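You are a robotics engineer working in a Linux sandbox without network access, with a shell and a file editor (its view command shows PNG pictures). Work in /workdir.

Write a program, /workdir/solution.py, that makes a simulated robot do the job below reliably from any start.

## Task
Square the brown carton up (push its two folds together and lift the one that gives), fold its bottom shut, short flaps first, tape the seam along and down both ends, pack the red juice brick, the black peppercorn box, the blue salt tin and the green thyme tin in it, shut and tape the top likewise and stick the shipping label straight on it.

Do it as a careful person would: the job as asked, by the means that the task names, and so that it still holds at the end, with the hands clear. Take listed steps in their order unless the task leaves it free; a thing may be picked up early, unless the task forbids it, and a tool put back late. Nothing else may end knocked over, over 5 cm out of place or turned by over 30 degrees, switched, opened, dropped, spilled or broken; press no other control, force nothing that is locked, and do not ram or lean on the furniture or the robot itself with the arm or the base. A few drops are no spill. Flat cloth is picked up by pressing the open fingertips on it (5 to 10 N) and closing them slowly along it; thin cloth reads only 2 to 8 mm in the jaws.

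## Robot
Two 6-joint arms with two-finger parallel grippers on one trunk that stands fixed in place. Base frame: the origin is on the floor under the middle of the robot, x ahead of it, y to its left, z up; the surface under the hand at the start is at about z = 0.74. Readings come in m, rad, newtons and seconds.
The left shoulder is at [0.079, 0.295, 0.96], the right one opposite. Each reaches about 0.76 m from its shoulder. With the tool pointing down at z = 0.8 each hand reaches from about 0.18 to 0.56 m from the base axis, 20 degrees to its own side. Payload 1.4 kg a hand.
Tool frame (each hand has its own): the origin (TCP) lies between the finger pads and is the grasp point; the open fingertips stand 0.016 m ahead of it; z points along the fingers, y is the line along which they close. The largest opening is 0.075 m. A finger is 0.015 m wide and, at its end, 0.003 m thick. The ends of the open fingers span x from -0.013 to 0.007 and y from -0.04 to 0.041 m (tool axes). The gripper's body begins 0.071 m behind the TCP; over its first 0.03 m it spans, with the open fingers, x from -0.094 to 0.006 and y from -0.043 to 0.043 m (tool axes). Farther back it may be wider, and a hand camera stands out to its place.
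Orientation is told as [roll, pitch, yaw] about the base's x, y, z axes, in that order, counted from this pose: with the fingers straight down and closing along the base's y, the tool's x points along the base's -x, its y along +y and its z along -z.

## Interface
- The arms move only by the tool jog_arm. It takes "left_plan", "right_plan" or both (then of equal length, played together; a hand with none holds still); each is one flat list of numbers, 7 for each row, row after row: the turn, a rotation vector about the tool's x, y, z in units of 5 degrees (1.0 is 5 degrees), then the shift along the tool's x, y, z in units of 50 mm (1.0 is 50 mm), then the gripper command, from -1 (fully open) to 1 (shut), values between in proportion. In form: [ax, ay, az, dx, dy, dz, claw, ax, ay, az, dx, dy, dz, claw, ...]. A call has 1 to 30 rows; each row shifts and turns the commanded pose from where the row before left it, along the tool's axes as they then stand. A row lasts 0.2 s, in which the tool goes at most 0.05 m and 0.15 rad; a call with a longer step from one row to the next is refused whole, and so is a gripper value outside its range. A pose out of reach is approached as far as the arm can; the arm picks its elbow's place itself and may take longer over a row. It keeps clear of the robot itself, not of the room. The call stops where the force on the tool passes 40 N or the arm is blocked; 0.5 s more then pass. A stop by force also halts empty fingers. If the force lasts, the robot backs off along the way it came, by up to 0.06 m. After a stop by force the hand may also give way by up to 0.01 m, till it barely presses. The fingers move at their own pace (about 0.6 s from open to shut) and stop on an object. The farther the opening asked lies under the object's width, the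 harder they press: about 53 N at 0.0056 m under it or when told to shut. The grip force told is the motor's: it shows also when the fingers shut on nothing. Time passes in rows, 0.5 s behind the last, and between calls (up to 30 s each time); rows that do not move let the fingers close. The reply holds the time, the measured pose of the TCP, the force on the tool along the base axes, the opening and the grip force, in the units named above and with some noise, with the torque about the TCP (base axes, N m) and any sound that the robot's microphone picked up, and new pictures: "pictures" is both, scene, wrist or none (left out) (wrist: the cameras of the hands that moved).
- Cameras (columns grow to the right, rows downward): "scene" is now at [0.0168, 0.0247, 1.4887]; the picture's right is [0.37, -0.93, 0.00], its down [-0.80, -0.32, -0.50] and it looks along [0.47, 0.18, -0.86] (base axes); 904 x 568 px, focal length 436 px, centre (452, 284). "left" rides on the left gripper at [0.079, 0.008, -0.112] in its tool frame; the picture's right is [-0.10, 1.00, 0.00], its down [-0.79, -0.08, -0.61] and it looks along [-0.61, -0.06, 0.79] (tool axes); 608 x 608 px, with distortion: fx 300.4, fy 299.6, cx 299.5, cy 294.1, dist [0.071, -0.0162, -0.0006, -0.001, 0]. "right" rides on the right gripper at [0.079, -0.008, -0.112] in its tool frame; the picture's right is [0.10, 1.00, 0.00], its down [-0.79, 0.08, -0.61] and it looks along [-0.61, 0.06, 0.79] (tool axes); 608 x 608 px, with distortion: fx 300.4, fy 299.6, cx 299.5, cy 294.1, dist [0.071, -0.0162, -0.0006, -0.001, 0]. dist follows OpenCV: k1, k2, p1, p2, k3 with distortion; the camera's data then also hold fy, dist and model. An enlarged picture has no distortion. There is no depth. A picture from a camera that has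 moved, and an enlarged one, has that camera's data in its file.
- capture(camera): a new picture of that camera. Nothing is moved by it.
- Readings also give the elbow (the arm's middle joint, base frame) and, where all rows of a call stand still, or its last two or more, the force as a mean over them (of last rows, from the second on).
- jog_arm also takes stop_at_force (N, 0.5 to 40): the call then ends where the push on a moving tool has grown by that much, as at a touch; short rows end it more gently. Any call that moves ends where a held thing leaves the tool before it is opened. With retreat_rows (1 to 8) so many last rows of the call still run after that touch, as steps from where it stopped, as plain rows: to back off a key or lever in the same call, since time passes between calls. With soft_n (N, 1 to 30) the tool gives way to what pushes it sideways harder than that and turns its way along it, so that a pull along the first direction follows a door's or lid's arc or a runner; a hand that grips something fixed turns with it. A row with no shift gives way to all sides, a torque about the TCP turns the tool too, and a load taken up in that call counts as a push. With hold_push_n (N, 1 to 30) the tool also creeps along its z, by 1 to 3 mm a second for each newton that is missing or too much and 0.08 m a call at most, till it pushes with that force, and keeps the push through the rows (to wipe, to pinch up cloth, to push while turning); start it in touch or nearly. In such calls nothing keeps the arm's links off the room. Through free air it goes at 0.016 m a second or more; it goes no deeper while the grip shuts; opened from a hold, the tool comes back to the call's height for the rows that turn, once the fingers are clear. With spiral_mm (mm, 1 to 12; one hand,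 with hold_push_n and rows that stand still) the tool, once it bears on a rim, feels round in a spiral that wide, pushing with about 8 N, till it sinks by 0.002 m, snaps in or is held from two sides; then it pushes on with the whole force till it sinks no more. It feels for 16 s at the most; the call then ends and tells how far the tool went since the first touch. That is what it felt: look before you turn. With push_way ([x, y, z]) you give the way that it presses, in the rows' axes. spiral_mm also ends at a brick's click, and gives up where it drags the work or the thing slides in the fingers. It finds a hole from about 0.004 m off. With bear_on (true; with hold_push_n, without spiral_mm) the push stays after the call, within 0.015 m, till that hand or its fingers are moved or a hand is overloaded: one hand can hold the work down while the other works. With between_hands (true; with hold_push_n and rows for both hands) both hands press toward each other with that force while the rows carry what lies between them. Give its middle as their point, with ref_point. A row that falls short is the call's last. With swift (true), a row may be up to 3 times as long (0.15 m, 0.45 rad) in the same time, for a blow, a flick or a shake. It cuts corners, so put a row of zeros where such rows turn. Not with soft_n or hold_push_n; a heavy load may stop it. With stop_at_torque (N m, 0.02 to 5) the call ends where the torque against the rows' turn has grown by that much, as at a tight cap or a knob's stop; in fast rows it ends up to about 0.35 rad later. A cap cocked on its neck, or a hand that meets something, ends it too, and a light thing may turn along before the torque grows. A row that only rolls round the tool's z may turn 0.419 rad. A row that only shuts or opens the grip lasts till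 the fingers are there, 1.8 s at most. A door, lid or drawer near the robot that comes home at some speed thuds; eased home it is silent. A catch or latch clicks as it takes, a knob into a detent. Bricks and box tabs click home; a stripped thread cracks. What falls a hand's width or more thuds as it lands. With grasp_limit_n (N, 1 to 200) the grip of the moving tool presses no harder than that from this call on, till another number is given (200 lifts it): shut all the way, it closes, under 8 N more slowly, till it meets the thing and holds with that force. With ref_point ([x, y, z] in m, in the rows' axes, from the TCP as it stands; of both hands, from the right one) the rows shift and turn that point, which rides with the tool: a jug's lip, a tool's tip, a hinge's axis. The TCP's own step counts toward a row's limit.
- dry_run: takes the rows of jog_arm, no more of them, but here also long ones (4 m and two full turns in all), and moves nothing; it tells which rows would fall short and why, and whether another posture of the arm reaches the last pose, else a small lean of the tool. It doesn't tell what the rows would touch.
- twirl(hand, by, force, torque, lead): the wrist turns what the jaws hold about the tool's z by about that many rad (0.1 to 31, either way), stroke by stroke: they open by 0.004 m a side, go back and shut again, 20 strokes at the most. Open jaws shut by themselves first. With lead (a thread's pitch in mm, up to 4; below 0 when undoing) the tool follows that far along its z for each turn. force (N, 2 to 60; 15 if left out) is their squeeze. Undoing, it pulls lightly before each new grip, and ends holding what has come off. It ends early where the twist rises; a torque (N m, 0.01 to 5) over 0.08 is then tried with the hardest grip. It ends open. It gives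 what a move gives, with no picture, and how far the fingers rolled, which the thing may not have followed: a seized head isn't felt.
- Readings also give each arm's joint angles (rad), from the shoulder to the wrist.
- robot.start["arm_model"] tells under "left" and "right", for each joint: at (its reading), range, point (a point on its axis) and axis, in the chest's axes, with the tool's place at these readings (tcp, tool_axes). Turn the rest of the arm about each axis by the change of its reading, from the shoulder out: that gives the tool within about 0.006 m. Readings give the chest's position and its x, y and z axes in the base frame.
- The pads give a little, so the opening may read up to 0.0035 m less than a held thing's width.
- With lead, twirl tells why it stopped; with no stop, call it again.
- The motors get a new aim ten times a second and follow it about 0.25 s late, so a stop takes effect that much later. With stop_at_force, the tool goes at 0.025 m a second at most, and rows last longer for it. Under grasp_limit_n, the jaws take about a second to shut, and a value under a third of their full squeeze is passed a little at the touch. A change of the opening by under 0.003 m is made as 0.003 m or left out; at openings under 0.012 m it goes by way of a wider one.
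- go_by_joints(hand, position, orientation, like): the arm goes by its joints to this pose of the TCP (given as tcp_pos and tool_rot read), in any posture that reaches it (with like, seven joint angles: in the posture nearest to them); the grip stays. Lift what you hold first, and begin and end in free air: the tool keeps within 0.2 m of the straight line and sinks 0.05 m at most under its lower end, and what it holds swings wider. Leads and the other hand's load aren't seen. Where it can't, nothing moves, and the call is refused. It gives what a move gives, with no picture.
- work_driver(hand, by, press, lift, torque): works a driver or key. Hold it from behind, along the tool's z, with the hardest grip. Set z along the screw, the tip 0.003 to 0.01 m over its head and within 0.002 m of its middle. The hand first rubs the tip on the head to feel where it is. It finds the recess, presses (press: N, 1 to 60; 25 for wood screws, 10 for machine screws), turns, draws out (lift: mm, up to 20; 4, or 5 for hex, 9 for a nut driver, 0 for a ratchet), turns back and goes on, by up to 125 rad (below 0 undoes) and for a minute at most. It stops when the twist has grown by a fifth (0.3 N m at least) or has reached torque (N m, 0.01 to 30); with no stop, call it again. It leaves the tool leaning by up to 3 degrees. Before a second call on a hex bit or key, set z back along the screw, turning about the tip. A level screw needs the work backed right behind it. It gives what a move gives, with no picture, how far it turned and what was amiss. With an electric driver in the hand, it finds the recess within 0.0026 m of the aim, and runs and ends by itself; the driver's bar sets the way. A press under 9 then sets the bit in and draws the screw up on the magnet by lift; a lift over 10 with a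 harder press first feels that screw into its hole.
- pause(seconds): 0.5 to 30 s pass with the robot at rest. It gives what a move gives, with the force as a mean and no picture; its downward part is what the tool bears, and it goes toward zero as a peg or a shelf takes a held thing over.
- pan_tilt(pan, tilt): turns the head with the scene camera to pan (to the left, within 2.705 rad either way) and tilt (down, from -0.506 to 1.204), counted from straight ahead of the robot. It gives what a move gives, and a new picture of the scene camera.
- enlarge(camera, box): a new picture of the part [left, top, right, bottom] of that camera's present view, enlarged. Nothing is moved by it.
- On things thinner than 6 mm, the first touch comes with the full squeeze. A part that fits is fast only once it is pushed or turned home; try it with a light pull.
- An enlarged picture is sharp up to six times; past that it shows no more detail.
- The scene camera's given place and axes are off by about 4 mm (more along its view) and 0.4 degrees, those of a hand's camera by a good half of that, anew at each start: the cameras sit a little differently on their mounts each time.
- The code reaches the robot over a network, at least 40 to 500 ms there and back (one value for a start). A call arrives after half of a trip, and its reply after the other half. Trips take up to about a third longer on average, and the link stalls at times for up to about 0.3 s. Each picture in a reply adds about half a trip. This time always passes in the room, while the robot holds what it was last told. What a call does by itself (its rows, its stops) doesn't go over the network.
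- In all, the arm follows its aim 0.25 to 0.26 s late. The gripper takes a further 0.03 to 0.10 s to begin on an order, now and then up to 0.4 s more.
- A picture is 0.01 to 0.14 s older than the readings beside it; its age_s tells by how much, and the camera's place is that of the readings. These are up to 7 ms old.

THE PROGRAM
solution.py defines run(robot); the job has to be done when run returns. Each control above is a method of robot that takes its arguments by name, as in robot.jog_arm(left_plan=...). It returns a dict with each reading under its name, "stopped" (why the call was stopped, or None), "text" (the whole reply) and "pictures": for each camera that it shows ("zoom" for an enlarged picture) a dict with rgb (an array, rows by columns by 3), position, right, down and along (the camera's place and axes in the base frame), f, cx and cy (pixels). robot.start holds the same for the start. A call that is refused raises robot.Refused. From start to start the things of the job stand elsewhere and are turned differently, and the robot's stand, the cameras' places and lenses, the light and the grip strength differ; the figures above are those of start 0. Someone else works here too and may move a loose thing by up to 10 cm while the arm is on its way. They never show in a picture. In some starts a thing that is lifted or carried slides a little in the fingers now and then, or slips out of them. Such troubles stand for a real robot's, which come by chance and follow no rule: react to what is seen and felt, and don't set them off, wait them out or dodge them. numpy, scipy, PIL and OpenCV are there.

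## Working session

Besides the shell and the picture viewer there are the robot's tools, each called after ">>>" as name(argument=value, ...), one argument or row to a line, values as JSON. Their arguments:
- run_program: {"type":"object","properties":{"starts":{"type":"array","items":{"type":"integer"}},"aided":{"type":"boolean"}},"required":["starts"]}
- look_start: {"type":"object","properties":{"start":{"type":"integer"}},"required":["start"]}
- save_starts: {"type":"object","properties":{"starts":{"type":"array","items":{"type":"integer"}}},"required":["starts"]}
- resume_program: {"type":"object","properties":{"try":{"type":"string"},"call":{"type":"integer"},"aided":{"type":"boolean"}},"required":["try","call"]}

Start 0 reads:
t: 0.0
left_tcp_pos: [0.3184, 0.2291, 1.0098]
left_tool_rot: [0.007, 0.019, -0.002]
left_ft_force: [-0.4, 0.7, 0.5]
left_moment: [0.02, -0.01, -0.01]
left_opening: 0.0749
left_finger_force: 0.0
left_joint angles: [0.232, 0.173, 0.0, 1.524, 1.468, 1.573, 0.23]
left_elbow: [0.123, 0.2851, 1.22]
right_tcp_pos: [0.3252, -0.0785, 0.9559]
right_tool_rot: [0.003, -0.009, 0.005]
right_ft_force: [-0.1, -0.2, -0.1]
right_moment: [-0.04, -0.04, -0.02]
right_opening: 0.0749
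right_finger_force: 0.0
right_joint angles: [0.623, 0.414, 0.0, 1.419, 1.3, 1.573, 0.618]
right_elbow: [0.1628, -0.2261, 1.2022]
chest position: [0.0, -0.0, 0.9597]
chest axes: [[1.0, 0.0004, 0.0], [-0.0004, 1.0, 0.0], [0.0, 0.0, 1.0]]
head pan, tilt: [0.375, 1.044]
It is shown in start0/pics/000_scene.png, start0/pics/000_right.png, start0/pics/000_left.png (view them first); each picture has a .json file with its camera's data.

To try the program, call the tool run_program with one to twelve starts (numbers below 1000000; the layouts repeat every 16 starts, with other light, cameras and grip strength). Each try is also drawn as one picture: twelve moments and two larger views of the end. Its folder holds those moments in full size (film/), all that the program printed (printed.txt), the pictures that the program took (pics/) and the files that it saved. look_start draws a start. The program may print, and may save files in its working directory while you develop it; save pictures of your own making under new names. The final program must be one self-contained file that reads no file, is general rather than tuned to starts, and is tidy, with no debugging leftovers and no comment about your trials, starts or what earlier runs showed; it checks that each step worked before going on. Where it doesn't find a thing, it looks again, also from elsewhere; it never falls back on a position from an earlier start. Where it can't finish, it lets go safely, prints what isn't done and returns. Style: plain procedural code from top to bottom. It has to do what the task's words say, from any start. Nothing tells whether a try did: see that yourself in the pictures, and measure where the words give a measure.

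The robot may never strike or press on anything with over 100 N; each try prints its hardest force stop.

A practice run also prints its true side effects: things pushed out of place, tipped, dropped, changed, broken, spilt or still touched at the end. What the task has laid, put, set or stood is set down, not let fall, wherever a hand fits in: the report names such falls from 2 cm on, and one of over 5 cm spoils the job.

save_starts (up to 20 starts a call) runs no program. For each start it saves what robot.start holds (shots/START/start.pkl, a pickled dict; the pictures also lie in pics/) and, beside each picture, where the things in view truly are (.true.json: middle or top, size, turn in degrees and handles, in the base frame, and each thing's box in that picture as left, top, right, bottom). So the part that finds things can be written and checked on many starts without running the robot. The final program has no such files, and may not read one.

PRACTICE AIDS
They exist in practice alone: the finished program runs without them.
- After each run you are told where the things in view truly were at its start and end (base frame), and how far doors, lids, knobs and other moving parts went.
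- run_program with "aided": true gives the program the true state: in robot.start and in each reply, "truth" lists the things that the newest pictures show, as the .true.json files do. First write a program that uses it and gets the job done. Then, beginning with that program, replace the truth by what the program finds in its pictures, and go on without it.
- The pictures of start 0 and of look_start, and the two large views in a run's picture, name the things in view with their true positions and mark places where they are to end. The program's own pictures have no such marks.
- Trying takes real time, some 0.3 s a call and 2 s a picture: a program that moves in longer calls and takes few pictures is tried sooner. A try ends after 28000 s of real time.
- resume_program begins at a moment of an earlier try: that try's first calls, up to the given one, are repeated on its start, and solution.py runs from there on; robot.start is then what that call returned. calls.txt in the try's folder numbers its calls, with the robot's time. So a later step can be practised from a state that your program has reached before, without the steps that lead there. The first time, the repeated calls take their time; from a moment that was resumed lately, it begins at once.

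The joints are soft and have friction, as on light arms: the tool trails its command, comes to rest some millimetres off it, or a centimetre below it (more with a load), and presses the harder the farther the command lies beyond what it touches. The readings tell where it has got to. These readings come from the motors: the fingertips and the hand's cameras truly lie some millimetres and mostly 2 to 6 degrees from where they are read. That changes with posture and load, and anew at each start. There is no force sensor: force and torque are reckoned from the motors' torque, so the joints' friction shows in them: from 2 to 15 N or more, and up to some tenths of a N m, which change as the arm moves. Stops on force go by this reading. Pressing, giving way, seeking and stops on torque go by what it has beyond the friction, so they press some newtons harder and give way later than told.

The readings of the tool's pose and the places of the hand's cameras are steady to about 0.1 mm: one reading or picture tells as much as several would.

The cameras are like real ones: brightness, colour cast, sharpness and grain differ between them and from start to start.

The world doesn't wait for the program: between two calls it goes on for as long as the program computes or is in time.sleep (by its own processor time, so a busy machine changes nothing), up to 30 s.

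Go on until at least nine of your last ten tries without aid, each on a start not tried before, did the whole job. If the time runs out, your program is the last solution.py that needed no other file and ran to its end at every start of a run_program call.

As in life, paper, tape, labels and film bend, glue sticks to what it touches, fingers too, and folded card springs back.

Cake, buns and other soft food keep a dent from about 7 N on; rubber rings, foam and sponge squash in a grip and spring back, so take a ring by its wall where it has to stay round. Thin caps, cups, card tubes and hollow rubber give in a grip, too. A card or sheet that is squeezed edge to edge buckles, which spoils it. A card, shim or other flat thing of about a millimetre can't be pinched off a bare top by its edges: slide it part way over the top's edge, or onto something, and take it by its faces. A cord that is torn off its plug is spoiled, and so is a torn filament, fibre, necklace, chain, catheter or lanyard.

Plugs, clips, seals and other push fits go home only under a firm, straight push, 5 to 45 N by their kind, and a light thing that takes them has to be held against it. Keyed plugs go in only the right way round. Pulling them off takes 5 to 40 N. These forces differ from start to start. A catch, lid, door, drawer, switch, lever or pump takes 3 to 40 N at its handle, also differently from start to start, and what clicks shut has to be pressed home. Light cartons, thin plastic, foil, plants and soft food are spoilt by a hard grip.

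```bash
cd /workdir; ls -laR . | head -50; nproc; free -g; python3 -V; python3 -c "import numpy, scipy, cv2, PIL; print(numpy.__version__, scipy.__version__, cv2.__version__, PIL.__version__)"; pip list 2>/dev/null | head -60
```

```text
.:
total 16
drwxr-xr-x  4 agent agent 4096 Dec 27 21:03 .
drwxr-xr-x 22 root  root  4096 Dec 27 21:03 ..
drwxr-xr-x  2 agent agent 4096 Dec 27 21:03 pics
drwxr-xr-x  3 agent agent 4096 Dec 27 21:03 start0

./pics:
total 8
drwxr-xr-x 2 agent agent 4096 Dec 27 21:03 .
drwxr-xr-x 4 agent agent 4096 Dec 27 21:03 ..

./start0:
total 12
drwxr-xr-x 3 agent agent 4096 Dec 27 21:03 .
drwxr-xr-x 4 agent agent 4096 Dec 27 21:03 ..
drwxr-xr-x 2 agent agent 4096 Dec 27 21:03 pics

./start0/pics:
total 1488
drwxr-xr-x 2 agent agent   4096 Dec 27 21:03 .
drwxr-xr-x 3 agent agent   4096 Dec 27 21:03 ..
-rw-r--r-- 1 agent agent    273 Jan  1  1970 000_left.json
-rw-r--r-- 1 agent agent 406591 Jan  1  1970 000_left.png
-rw-r--r-- 1 agent agent    275 Jan  1  1970 000_right.json
-rw-r--r-- 1 agent agent 513415 Jan  1  1970 000_right.png
-rw-r--r-- 1 agent agent    198 Jan  1  1970 000_scene.json
-rw-r--r-- 1 agent agent 573600 Jan  1  1970 000_scene.png
2
               total        used        free      shared  buff/cache   available
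Mem:               3           0           3           0           0           3
Swap:              0           0           0
Python 3.13.15
2.3.5 1.16.1 4.12.0 12.3.0
```

View /workdir/start0/pics/000_scene.png

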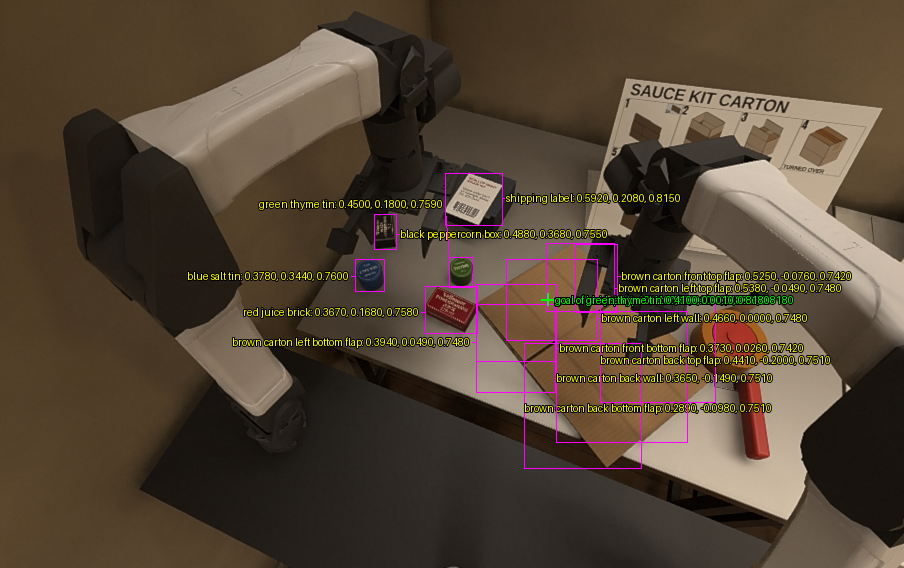

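View /workdir/start0/pics/000_right.png

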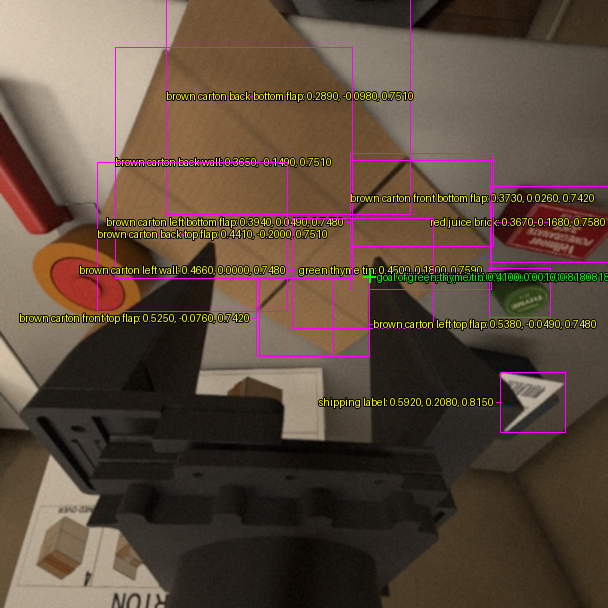

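View /workdir/start0/pics/000_left.png

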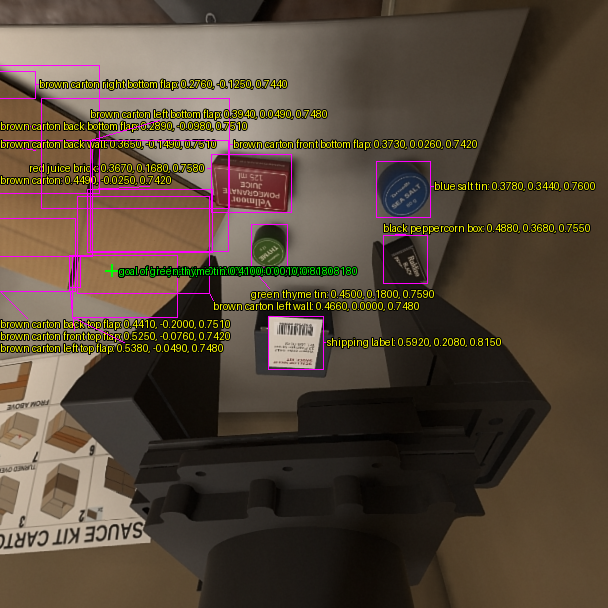

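>>> save_starts(
  starts=[0,1,2,3,4,5,6,7,8,9,10,11,12,13,14,15],
)

```text
shots/0: start.pkl, pics/000_scene.true.json, pics/000_right.true.json, pics/000_left.true.json
shots/1: start.pkl, pics/000_scene.true.json, pics/000_right.true.json, pics/000_left.true.json
shots/2: start.pkl, pics/000_scene.true.json, pics/000_right.true.json, pics/000_left.true.json
shots/3: start.pkl, pics/000_scene.true.json, pics/000_right.true.json, pics/000_left.true.json
shots/4: start.pkl, pics/000_scene.true.json, pics/000_right.true.json, pics/000_left.true.json
shots/5: start.pkl, pics/000_scene.true.json, pics/000_right.true.json, pics/000_left.true.json
shots/6: start.pkl, pics/000_scene.true.json, pics/000_right.true.json, pics/000_left.true.json
shots/7: start.pkl, pics/000_scene.true.json, pics/000_right.true.json, pics/000_left.true.json
shots/8: start.pkl, pics/000_scene.true.json, pics/000_right.true.json, pics/000_left.true.json
shots/9: start.pkl, pics/000_scene.true.json, pics/000_right.true.json, pics/000_left.true.json
shots/10: start.pkl, pics/000_scene.true.json, pics/000_right.true.json, pics/000_left.true.json
shots/11: start.pkl, pics/000_scene.true.json, pics/000_right.true.json, pics/000_left.true.json
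shots/12: start.pkl, pics/000_scene.true.json, pics/000_right.true.json, pics/000_left.true.json
shots/13: start.pkl, pics/000_scene.true.json, pics/000_right.true.json, pics/000_left.true.json
shots/14: start.pkl, pics/000_scene.true.json, pics/000_right.true.json, pics/000_left.true.json
shots/15: start.pkl, pics/000_scene.true.json, pics/000_right.true.json, pics/000_left.true.json
```

```bash
cd /workdir; cat start0/pics/*.json; ls -R shots | head -30
```

```text
{"position": [0.2422, 0.2365, 1.124], "right": [0.098, 0.9952, 0.006], "down": [0.7987, -0.0823, 0.596], "along": [0.5937, -0.0536, -0.8029], "f": 300.4, "cx": 299.5, "cy": 294.1, "fy": 299.6, "dist": [0.071, -0.0162, -0.0006, -0.001, 0], "model": "radial", "age_s": 0.025}{"position": [0.2449, -0.0873, 1.0672], "right": [-0.104, 0.9945, 0.0035], "down": [0.7813, 0.0795, 0.619], "along": [0.6153, 0.0671, -0.7854], "f": 300.4, "cx": 299.5, "cy": 294.1, "fy": 299.6, "dist": [0.071, -0.0162, -0.0006, -0.001, 0], "model": "radial", "age_s": 0.036}{"position": [0.0168, 0.0247, 1.4887], "right": [0.3671, -0.9302, 0.0], "down": [-0.8043, -0.3174, -0.5024], "along": [0.4673, 0.1844, -0.8646], "f": 435.6, "cx": 452.0, "cy": 284.0, "age_s": 0.043}shots:
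0
1
10
11
12
13
14
15
2
3
4
5
6
7
8
9

shots/0:
pics
start.pkl

shots/0/pics:
000_left.json
000_left.png
000_left.true.json
000_right.json
000_right.png
000_right.true.json
000_scene.json
```

```bash
cd /workdir; cat shots/0/pics/000_scene.true.json; echo; cat shots/0/pics/000_left.true.json | head -c 3000; echo; python3 -c "
import pickle, numpy as np
np.set_printoptions(suppress=True, precision=4)
d=pickle.load(open('shots/0/start.pkl','rb'))
for k,v in d.items():
    if k=='pictures':
        for c,p in v.items(): print(c,{a:(b if a!='rgb' else b.shape) for a,b in p.items()})
    else: print(k,repr(v))
"
```

```text
{"time_s": 0.0, "things": [{"name": "brown carton", "centre": [0.449, -0.025, 0.742], "size": [0.21, 0.106, 0.004], "yaw": -124.0, "tilt": 0, "foot_top_z": [0.74, 0.743]}, {"name": "red juice brick", "centre": [0.367, 0.168, 0.758], "size": [0.085, 0.048, 0.036], "yaw": -97.0, "tilt": 0, "foot_top_z": [0.74, 0.776], "box": [425, 286, 477, 333]}, {"name": "brown carton inside", "top": [0.41, 0.001, 0.818], "size": [0.198, 0.138], "yaw": -124.0}, {"name": "black peppercorn box", "centre": [0.488, 0.368, 0.755], "size": [0.068, 0.044, 0.03], "yaw": 29.0, "tilt": 0, "foot_top_z": [0.74, 0.77], "box": [374, 214, 396, 249]}, {"name": "blue salt tin", "centre": [0.378, 0.344, 0.76], "size": [0.052, 0.052, 0.04], "yaw": 135.0, "tilt": 0, "foot_top_z": [0.74, 0.78], "box": [355, 259, 384, 291]}, {"name": "green thyme tin", "centre": [0.45, 0.18, 0.759], "size": [0.046, 0.046, 0.038], "yaw": -50.0, "tilt": 0, "foot_top_z": [0.74, 0.778], "box": [449, 257, 473, 287]}, {"name": "shipping label", "centre": [0.592, 0.208, 0.815], "size": [0.076, 0.114, 0.0], "yaw": -95.0, "tilt": 0, "foot_top_z": [0.814, 0.816], "box": [445, 173, 502, 225]}, {"name": "brown carton back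 bottom flap", "centre": [0.289, -0.098, 0.751], "handles": [[0.246, -0.109, 0.751]], "moves": "turns", "axis": [-0.56, -0.83, 0.0], "pivot": [0.321, -0.119, 0.751], "now": 0.0, "shut_open": [90.0, 0.0], "box": [524, 343, 641, 468]}, {"name": "brown carton back wall", "centre": [0.365, -0.149, 0.751], "moves": "turns", "axis": [-0.83, 0.56, 0.0], "pivot": [0.306, -0.236, 0.749], "now": 178.0, "shut_open": [90.0, 0.0], "box": [556, 311, 687, 442]}, {"name": "brown carton right bottom flap", "centre": [0.276, -0.125, 0.744], "handles": [[0.265, -0.089, 0.744]], "moves": "turns", "axis": [0.56, 0.83, -0.03], "pivot": [0.307, -0.147, 0.744], "now": -0.0, "shut_open": [90.0, 0.0]}, {"name": "brown carton front bottom flap", "centre": [0.373, 0.026, 0.742], "handles": [[0.368, 0.071, 0.742]], "moves": "turns", "axis": [0.56, 0.83, 0.0], "pivot": [0.405, 0.005, 0.742], "now": 0.0, "shut_open": [90.0, 0.0], "box": [476, 304, 555, 392]}, {"name": "brown carton left bottom flap", "centre": [0.394, 0.049, 0.748], "handles": [[0.355, 0.046, 0.749]], "moves": "turns", "axis": [-0.56, -0.83, 0.03], "pivot": [0.425, 0.028, 0.748], "now": 0.0, "shut_open": [90.0, 0.0], "box": [476, 284, 556, 361]}, {"name": "brown carton back top flap", "centre": [0.441, -0.2, 0.751], "handles": [[0.465, -0.217, 0.751]], "moves": "turns", "axis": [0.56, 0.83, 0.0], "pivot": [0.409, -0.179, 0.751], "now": 0.0, "shut_open": [90.0, 0.0], "box": [600, 301, 715, 402]}, {"name": "brown carton left wall", "centre": [0.466, 0.0, 0.748], "moves": "turns", "axis": [-0.83, 0.56, 0.0], "pivot": [0.424, -0.062, 0.749], "now": 2.0, "shut_open": [90.0, 0.0], "box": [506, 259, 597, 340]}, {"name": "brown carton front top flap", "centre": [0.525, -0.076, 0.742], "handles": [[0.549, -0.093, 0.742]], "moves": "turns", "axis":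 [-0.56, -0.83, 0.0], "pivot": [0.493, -0.055, 0.742], "now": 0.0, "shut_open": [90.0, 0.0], "box": [575, 244, 617, 312]}, {"name": "brown carton left top flap", "centre": [0.538, -0.049, 0.748], "handles": [[0.563, -0.066, 0.748]], "moves": "turns", "axis": [0.56, 0.83, -0.03], "pivot": [0.507, -0.028, 0.748], "now": 0.0, "shut_open": [90.0, 0.0], "box": [546, 243, 614, 311]}]}
{"time_s": 0.0, "things": [{"name": "brown carton", "centre": [0.449, -0.025, 0.742], "size": [0.21, 0.106, 0.004], "yaw": -124.0, "tilt": 0, "foot_top_z": [0.74, 0.743], "box": [87, 189, 212, 252]}, {"name": "red juice brick", "centre": [0.367, 0.168, 0.758], "size": [0.085, 0.048, 0.036], "yaw": -97.0, "tilt": 0, "foot_top_z": [0.74, 0.776], "box": [211, 154, 291, 212]}, {"name": "brown carton inside", "top": [0.41, 0.001, 0.818], "size": [0.198, 0.138], "yaw": -124.0}, {"name": "black peppercorn box", "centre": [0.488, 0.368, 0.755], "size": [0.068, 0.044, 0.03], "yaw": 29.0, "tilt": 0, "foot_top_z": [0.74, 0.77], "box": [383, 235, 427, 283]}, {"name": "blue salt tin", "centre": [0.378, 0.344, 0.76], "size": [0.052, 0.052, 0.04], "yaw": 135.0, "tilt": 0, "foot_top_z": [0.74, 0.78], "box": [376, 161, 430, 217]}, {"name": "green thyme tin", "centre": [0.45, 0.18, 0.759], "size": [0.046, 0.046, 0.038], "yaw": -50.0, "tilt": 0, "foot_top_z": [0.74, 0.778], "box": [251, 224, 287, 267]}, {"name": "shipping label", "centre": [0.592, 0.208, 0.815], "size": [0.076, 0.114, 0.0], "yaw": -95.0, "tilt": 0, "foot_top_z": [0.814, 0.816], "box": [268, 316, 323, 369]}, {"name": "brown carton back bottom flap", "centre": [0.289, -0.098, 0.751], "handles": [[0.246, -0.109, 0.751]], "moves": "turns", "axis": [-0.56, -0.83, 0.0], "pivot": [0.321, -0.119, 0.751], "now": 0.0, "shut_open": [90.0, 0.0], "box": [-24, 65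, 99, 193]}, {"name": "brown carton back wall", "centre": [0.365, -0.149, 0.751], "moves": "turns", "axis": [-0.83, 0.56, 0.0], "pivot": [0.306, -0.236, 0.749], "now": 178.0, "shut_open": [90.0, 0.0], "box": [-22, 140, 92, 256]}, {"name": "brown carton right bottom flap", "centre": [0.276, -0.125, 0.744], "handles": [[0.265, -0.089, 0.744]], "moves": "turns", "axis": [0.56, 0.83, -0.03], "pivot": [0.307, -0.147, 0.744], "now": -0.0, "shut_open": [90.0, 0.0], "box": [-13, 71, 35, 98]}, {"name": "brown carton front bottom flap", "centre": [0.373, 0.026, 0.742], "handles": [[0.368, 0.071, 0.742]], "moves": "turns", "axis": [0.56, 0.83, 0.0], "pivot": [0.405, 0.005, 0.742], "now": 0.0, "shut_open": [90.0, 0.0], "box": [41, 98, 229, 208]}, {"name": "brown carton left bottom flap", "centre": [0.394, 0.049, 0.748], "handles": [[0.355, 0.046, 0.749]], "moves": "turns", "axis": [-0.56, -0.83, 0.03], "pivot": [0.425, 0.028, 0.748], "now": 0.0, "shut_open": [90.0, 0.0], "box": [90, 140, 228, 251]}, {"name": "brown carton back top flap", "centre": [0.441, -0.2, 0.751], "handles": [[0.465, -0.217, 0.751]], "moves": "turns", "axis": [0.56, 0.83, 0.0], "pivot": [0.409, -0.179, 0.751], "now": 0.0, "shut_open": [90.0, 0.0], "box": [-20, 218, 75, 291]}, {"name": "brown carton left wall", "centre": [0.466, 0.0, 0.748], "moves": "turns", "axis": [-0.83, 0.56, 0.0], "pivot": [0.424, -0.062, 0.749], "now": 2.0, "shut_open": [90.0, 0.0], "box": [77, 196, 209, 293]}, {"name": "brown carton front top flap", "centre": [0.525, -0.076, 0.742], "handles": [[0.549, -0.093, 0.742]], "
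stopped None
text 't: 0.0\nleft_tcp_pos: [0.3184, 0.2291, 1.0098]\nleft_tool_rot: [0.007, 0.019, -0.002]\nleft_ft_force: [-0.4, 0.7, 0.5]\nleft_moment: [0.02, -0.01, -0.01]\nleft_opening: 0.0749\nleft_finger_force: 0.0\nleft_joint angles: [0.232, 0.173, 0.0, 1.524, 1.468, 1.573, 0.23]\nleft_elbow: [0.123, 0.2851, 1.22]\nright_tcp_pos: [0.3252, -0.0785, 0.9559]\nright_tool_rot: [0.003, -0.009, 0.005]\nright_ft_force: [-0.1, -0.2, -0.1]\nright_moment: [-0.04, -0.04, -0.02]\nright_opening: 0.0749\nright_finger_force: 0.0\nright_joint angles: [0.623, 0.414, 0.0, 1.419, 1.3, 1.573, 0.618]\nright_elbow: [0.1628, -0.2261, 1.2022]\nchest position: [0.0, -0.0, 0.9597]\nchest axes: [[1.0, 0.0004, 0.0], [-0.0004, 1.0, 0.0], [0.0, 0.0, 1.0]]\nhead pan, tilt: [0.375, 1.044]'
t 0.0
left_tcp_pos [0.3184, 0.2291, 1.0098]
left_tool_rot [0.007, 0.019, -0.002]
left_ft_force [-0.4, 0.7, 0.5]
left_moment [0.02, -0.01, -0.01]
left_opening 0.0749
left_finger_force 0.0
left_joint angles [0.232, 0.173, 0.0, 1.524, 1.468, 1.573, 0.23]
left_elbow [0.123, 0.2851, 1.22]
right_tcp_pos [0.3252, -0.0785, 0.9559]
right_tool_rot [0.003, -0.009, 0.005]
right_ft_force [-0.1, -0.2, -0.1]
right_moment [-0.04, -0.04, -0.02]
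right_opening 0.0749
right_finger_force 0.0
right_joint angles [0.623, 0.414, 0.0, 1.419, 1.3, 1.573, 0.618]
right_elbow [0.1628, -0.2261, 1.2022]
chest position [0.0, -0.0, 0.9597]
chest axes [[1.0, 0.0004, 0.0], [-0.0004, 1.0, 0.0], [0.0, 0.0, 1.0]]
head pan, tilt [0.375, 1.044]
scene {'position': array([0.0168, 0.0247, 1.4887]), 'right': array([ 0.3671, -0.9302,  0.    ]), 'down': array([-0.8043, -0.3174, -0.5024]), 'along': array([ 0.4673,  0.1844, -0.8646]), 'f': 435.6, 'cx': 452.0, 'cy': 284.0, 'age_s': 0.043, 'rgb': (568, 904, 3)}
right {'position': array([ 0.2449, -0.0873,  1.0672]), 'right': array([-0.104 ,  0.9945,  0.0035]), 'down': array([0.7813, 0.0795, 0.619 ]), 'along': array([ 0.6153,  0.0671, -0.7854]), 'f': 300.4, 'cx': 299.5, 'cy': 294.1, 'fy': 299.6, 'dist': array([ 0.071 , -0.0162, -0.0006, -0.001 ,  0.    ]), 'model': 'radial', 'age_s': 0.036, 'rgb': (608, 608, 3)}
left {'position': array([0.2422, 0.2365, 1.124 ]), 'right': array([0.098 , 0.9952, 0.006 ]), 'down': array([ 0.7987, -0.0823,  0.596 ]), 'along': array([ 0.5937, -0.0536, -0.8029]), 'f': 300.4, 'cx': 299.5, 'cy': 294.1, 'fy': 299.6, 'dist': array([ 0.071 , -0.0162, -0.0006, -0.001 ,  0.    ]), 'model': 'radial', 'age_s': 0.025, 'rgb': (608, 608, 3)}
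arm_model {'left': {'at': [0.23265, 0.17191, 0.0, 1.52367, 1.46712, 1.57307, 0.23056], 'range': [[-2.58309, 3.01942], [-1.53589, 2.05949], [0.0, 0.0], [0.03491, 3.05433], [-1.53589, 1.53589], [0.03491, 3.10669], [-2.05949, 2.05949]], 'point': [[0.06, 0.3, -0.0409], [0.0795, 0.2954, 0.0], [0.0795, 0.2954, 0.0], [0.1234, 0.285, 0.2601], [0.3672, 0.2272, 0.2891], [0.4041, 0.2185, 0.2143], [0.365, 0.2278, 0.1799]], 'axis': [[0.0, 0.0, -1.0], [0.2305, 0.9731, 0.0], [0.0, 0.0, 0.0], [0.2305, 0.9731, 0.0], [0.2305, 0.9731, 0.0], [0.9729, -0.2305, -0.0211], [0.0201, -0.0071, 0.9998]], 'slides': [False, False, False, False, False, False, False], 'tcp': [0.3184, 0.2288, 0.0498], 'tool_axes': [[-0.9998, 0.002, 0.0201], [0.0022, 1.0, 0.007], [-0.0201, 0.0071, -0.9998]]}, 'right': {'at': [0.62273, 0.41364, 0.0, 1.41843, 1.30097, 1.57254, 0.61802], 'range': [[-2.58309, 3.01942], [-1.53589, 2.05949], [0.0, 0.0], [0.03491, 3.05433], [-1.53589, 1.53589], [0.03491, 3.10669], [-2.05949, 2.05949]], 'point': [[0.06, -0.3, -0.0409], [0.0762, -0.2883, 0.0], [0.0762, -0.2883, 0.0], [0.1624, -0.2264, 0.2417], [0.3673, -0.0793, 0.2364], [0.3999, -0.0559, 0.1627], [0.3681, -0.0789, 0.1271]], 'axis': [[0.0, 0.0, 1.0], [-0.5833, 0.8123, 0.0], [0.0, 0.0, 0.0], [-0.5833, 0.8123, 0.0], [-0.5833, 0.8123, 0.0], [-0.8123, -0.5832, -0.0085], [0.0079, 0.0035, -1.0]], 'slides': [False, False, False, False, False, False, False], 'tcp': [0.3251, -0.0786, -0.0042], 'tool_axes': [[-1.0, -0.0047, -0.008], [-0.0047, 1.0, 0.0035], [0.0079, 0.0035, -1.0]]}}
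```

```bash
cd /workdir; mkdir -p v; python3 -c "
from PIL import Image
for g in range(2):
    W=Image.new('RGB',(2*904,4*568))
    for i in range(8):
        im=Image.open(f'shots/{g*8+i}/pics/000_scene.png')
        W.paste(im,((i%2)*904,(i//2)*568))
    W=W.resize((1356,1704))
    W.save(f'v/all{g}.png')
"
```

```text
(no output)
```

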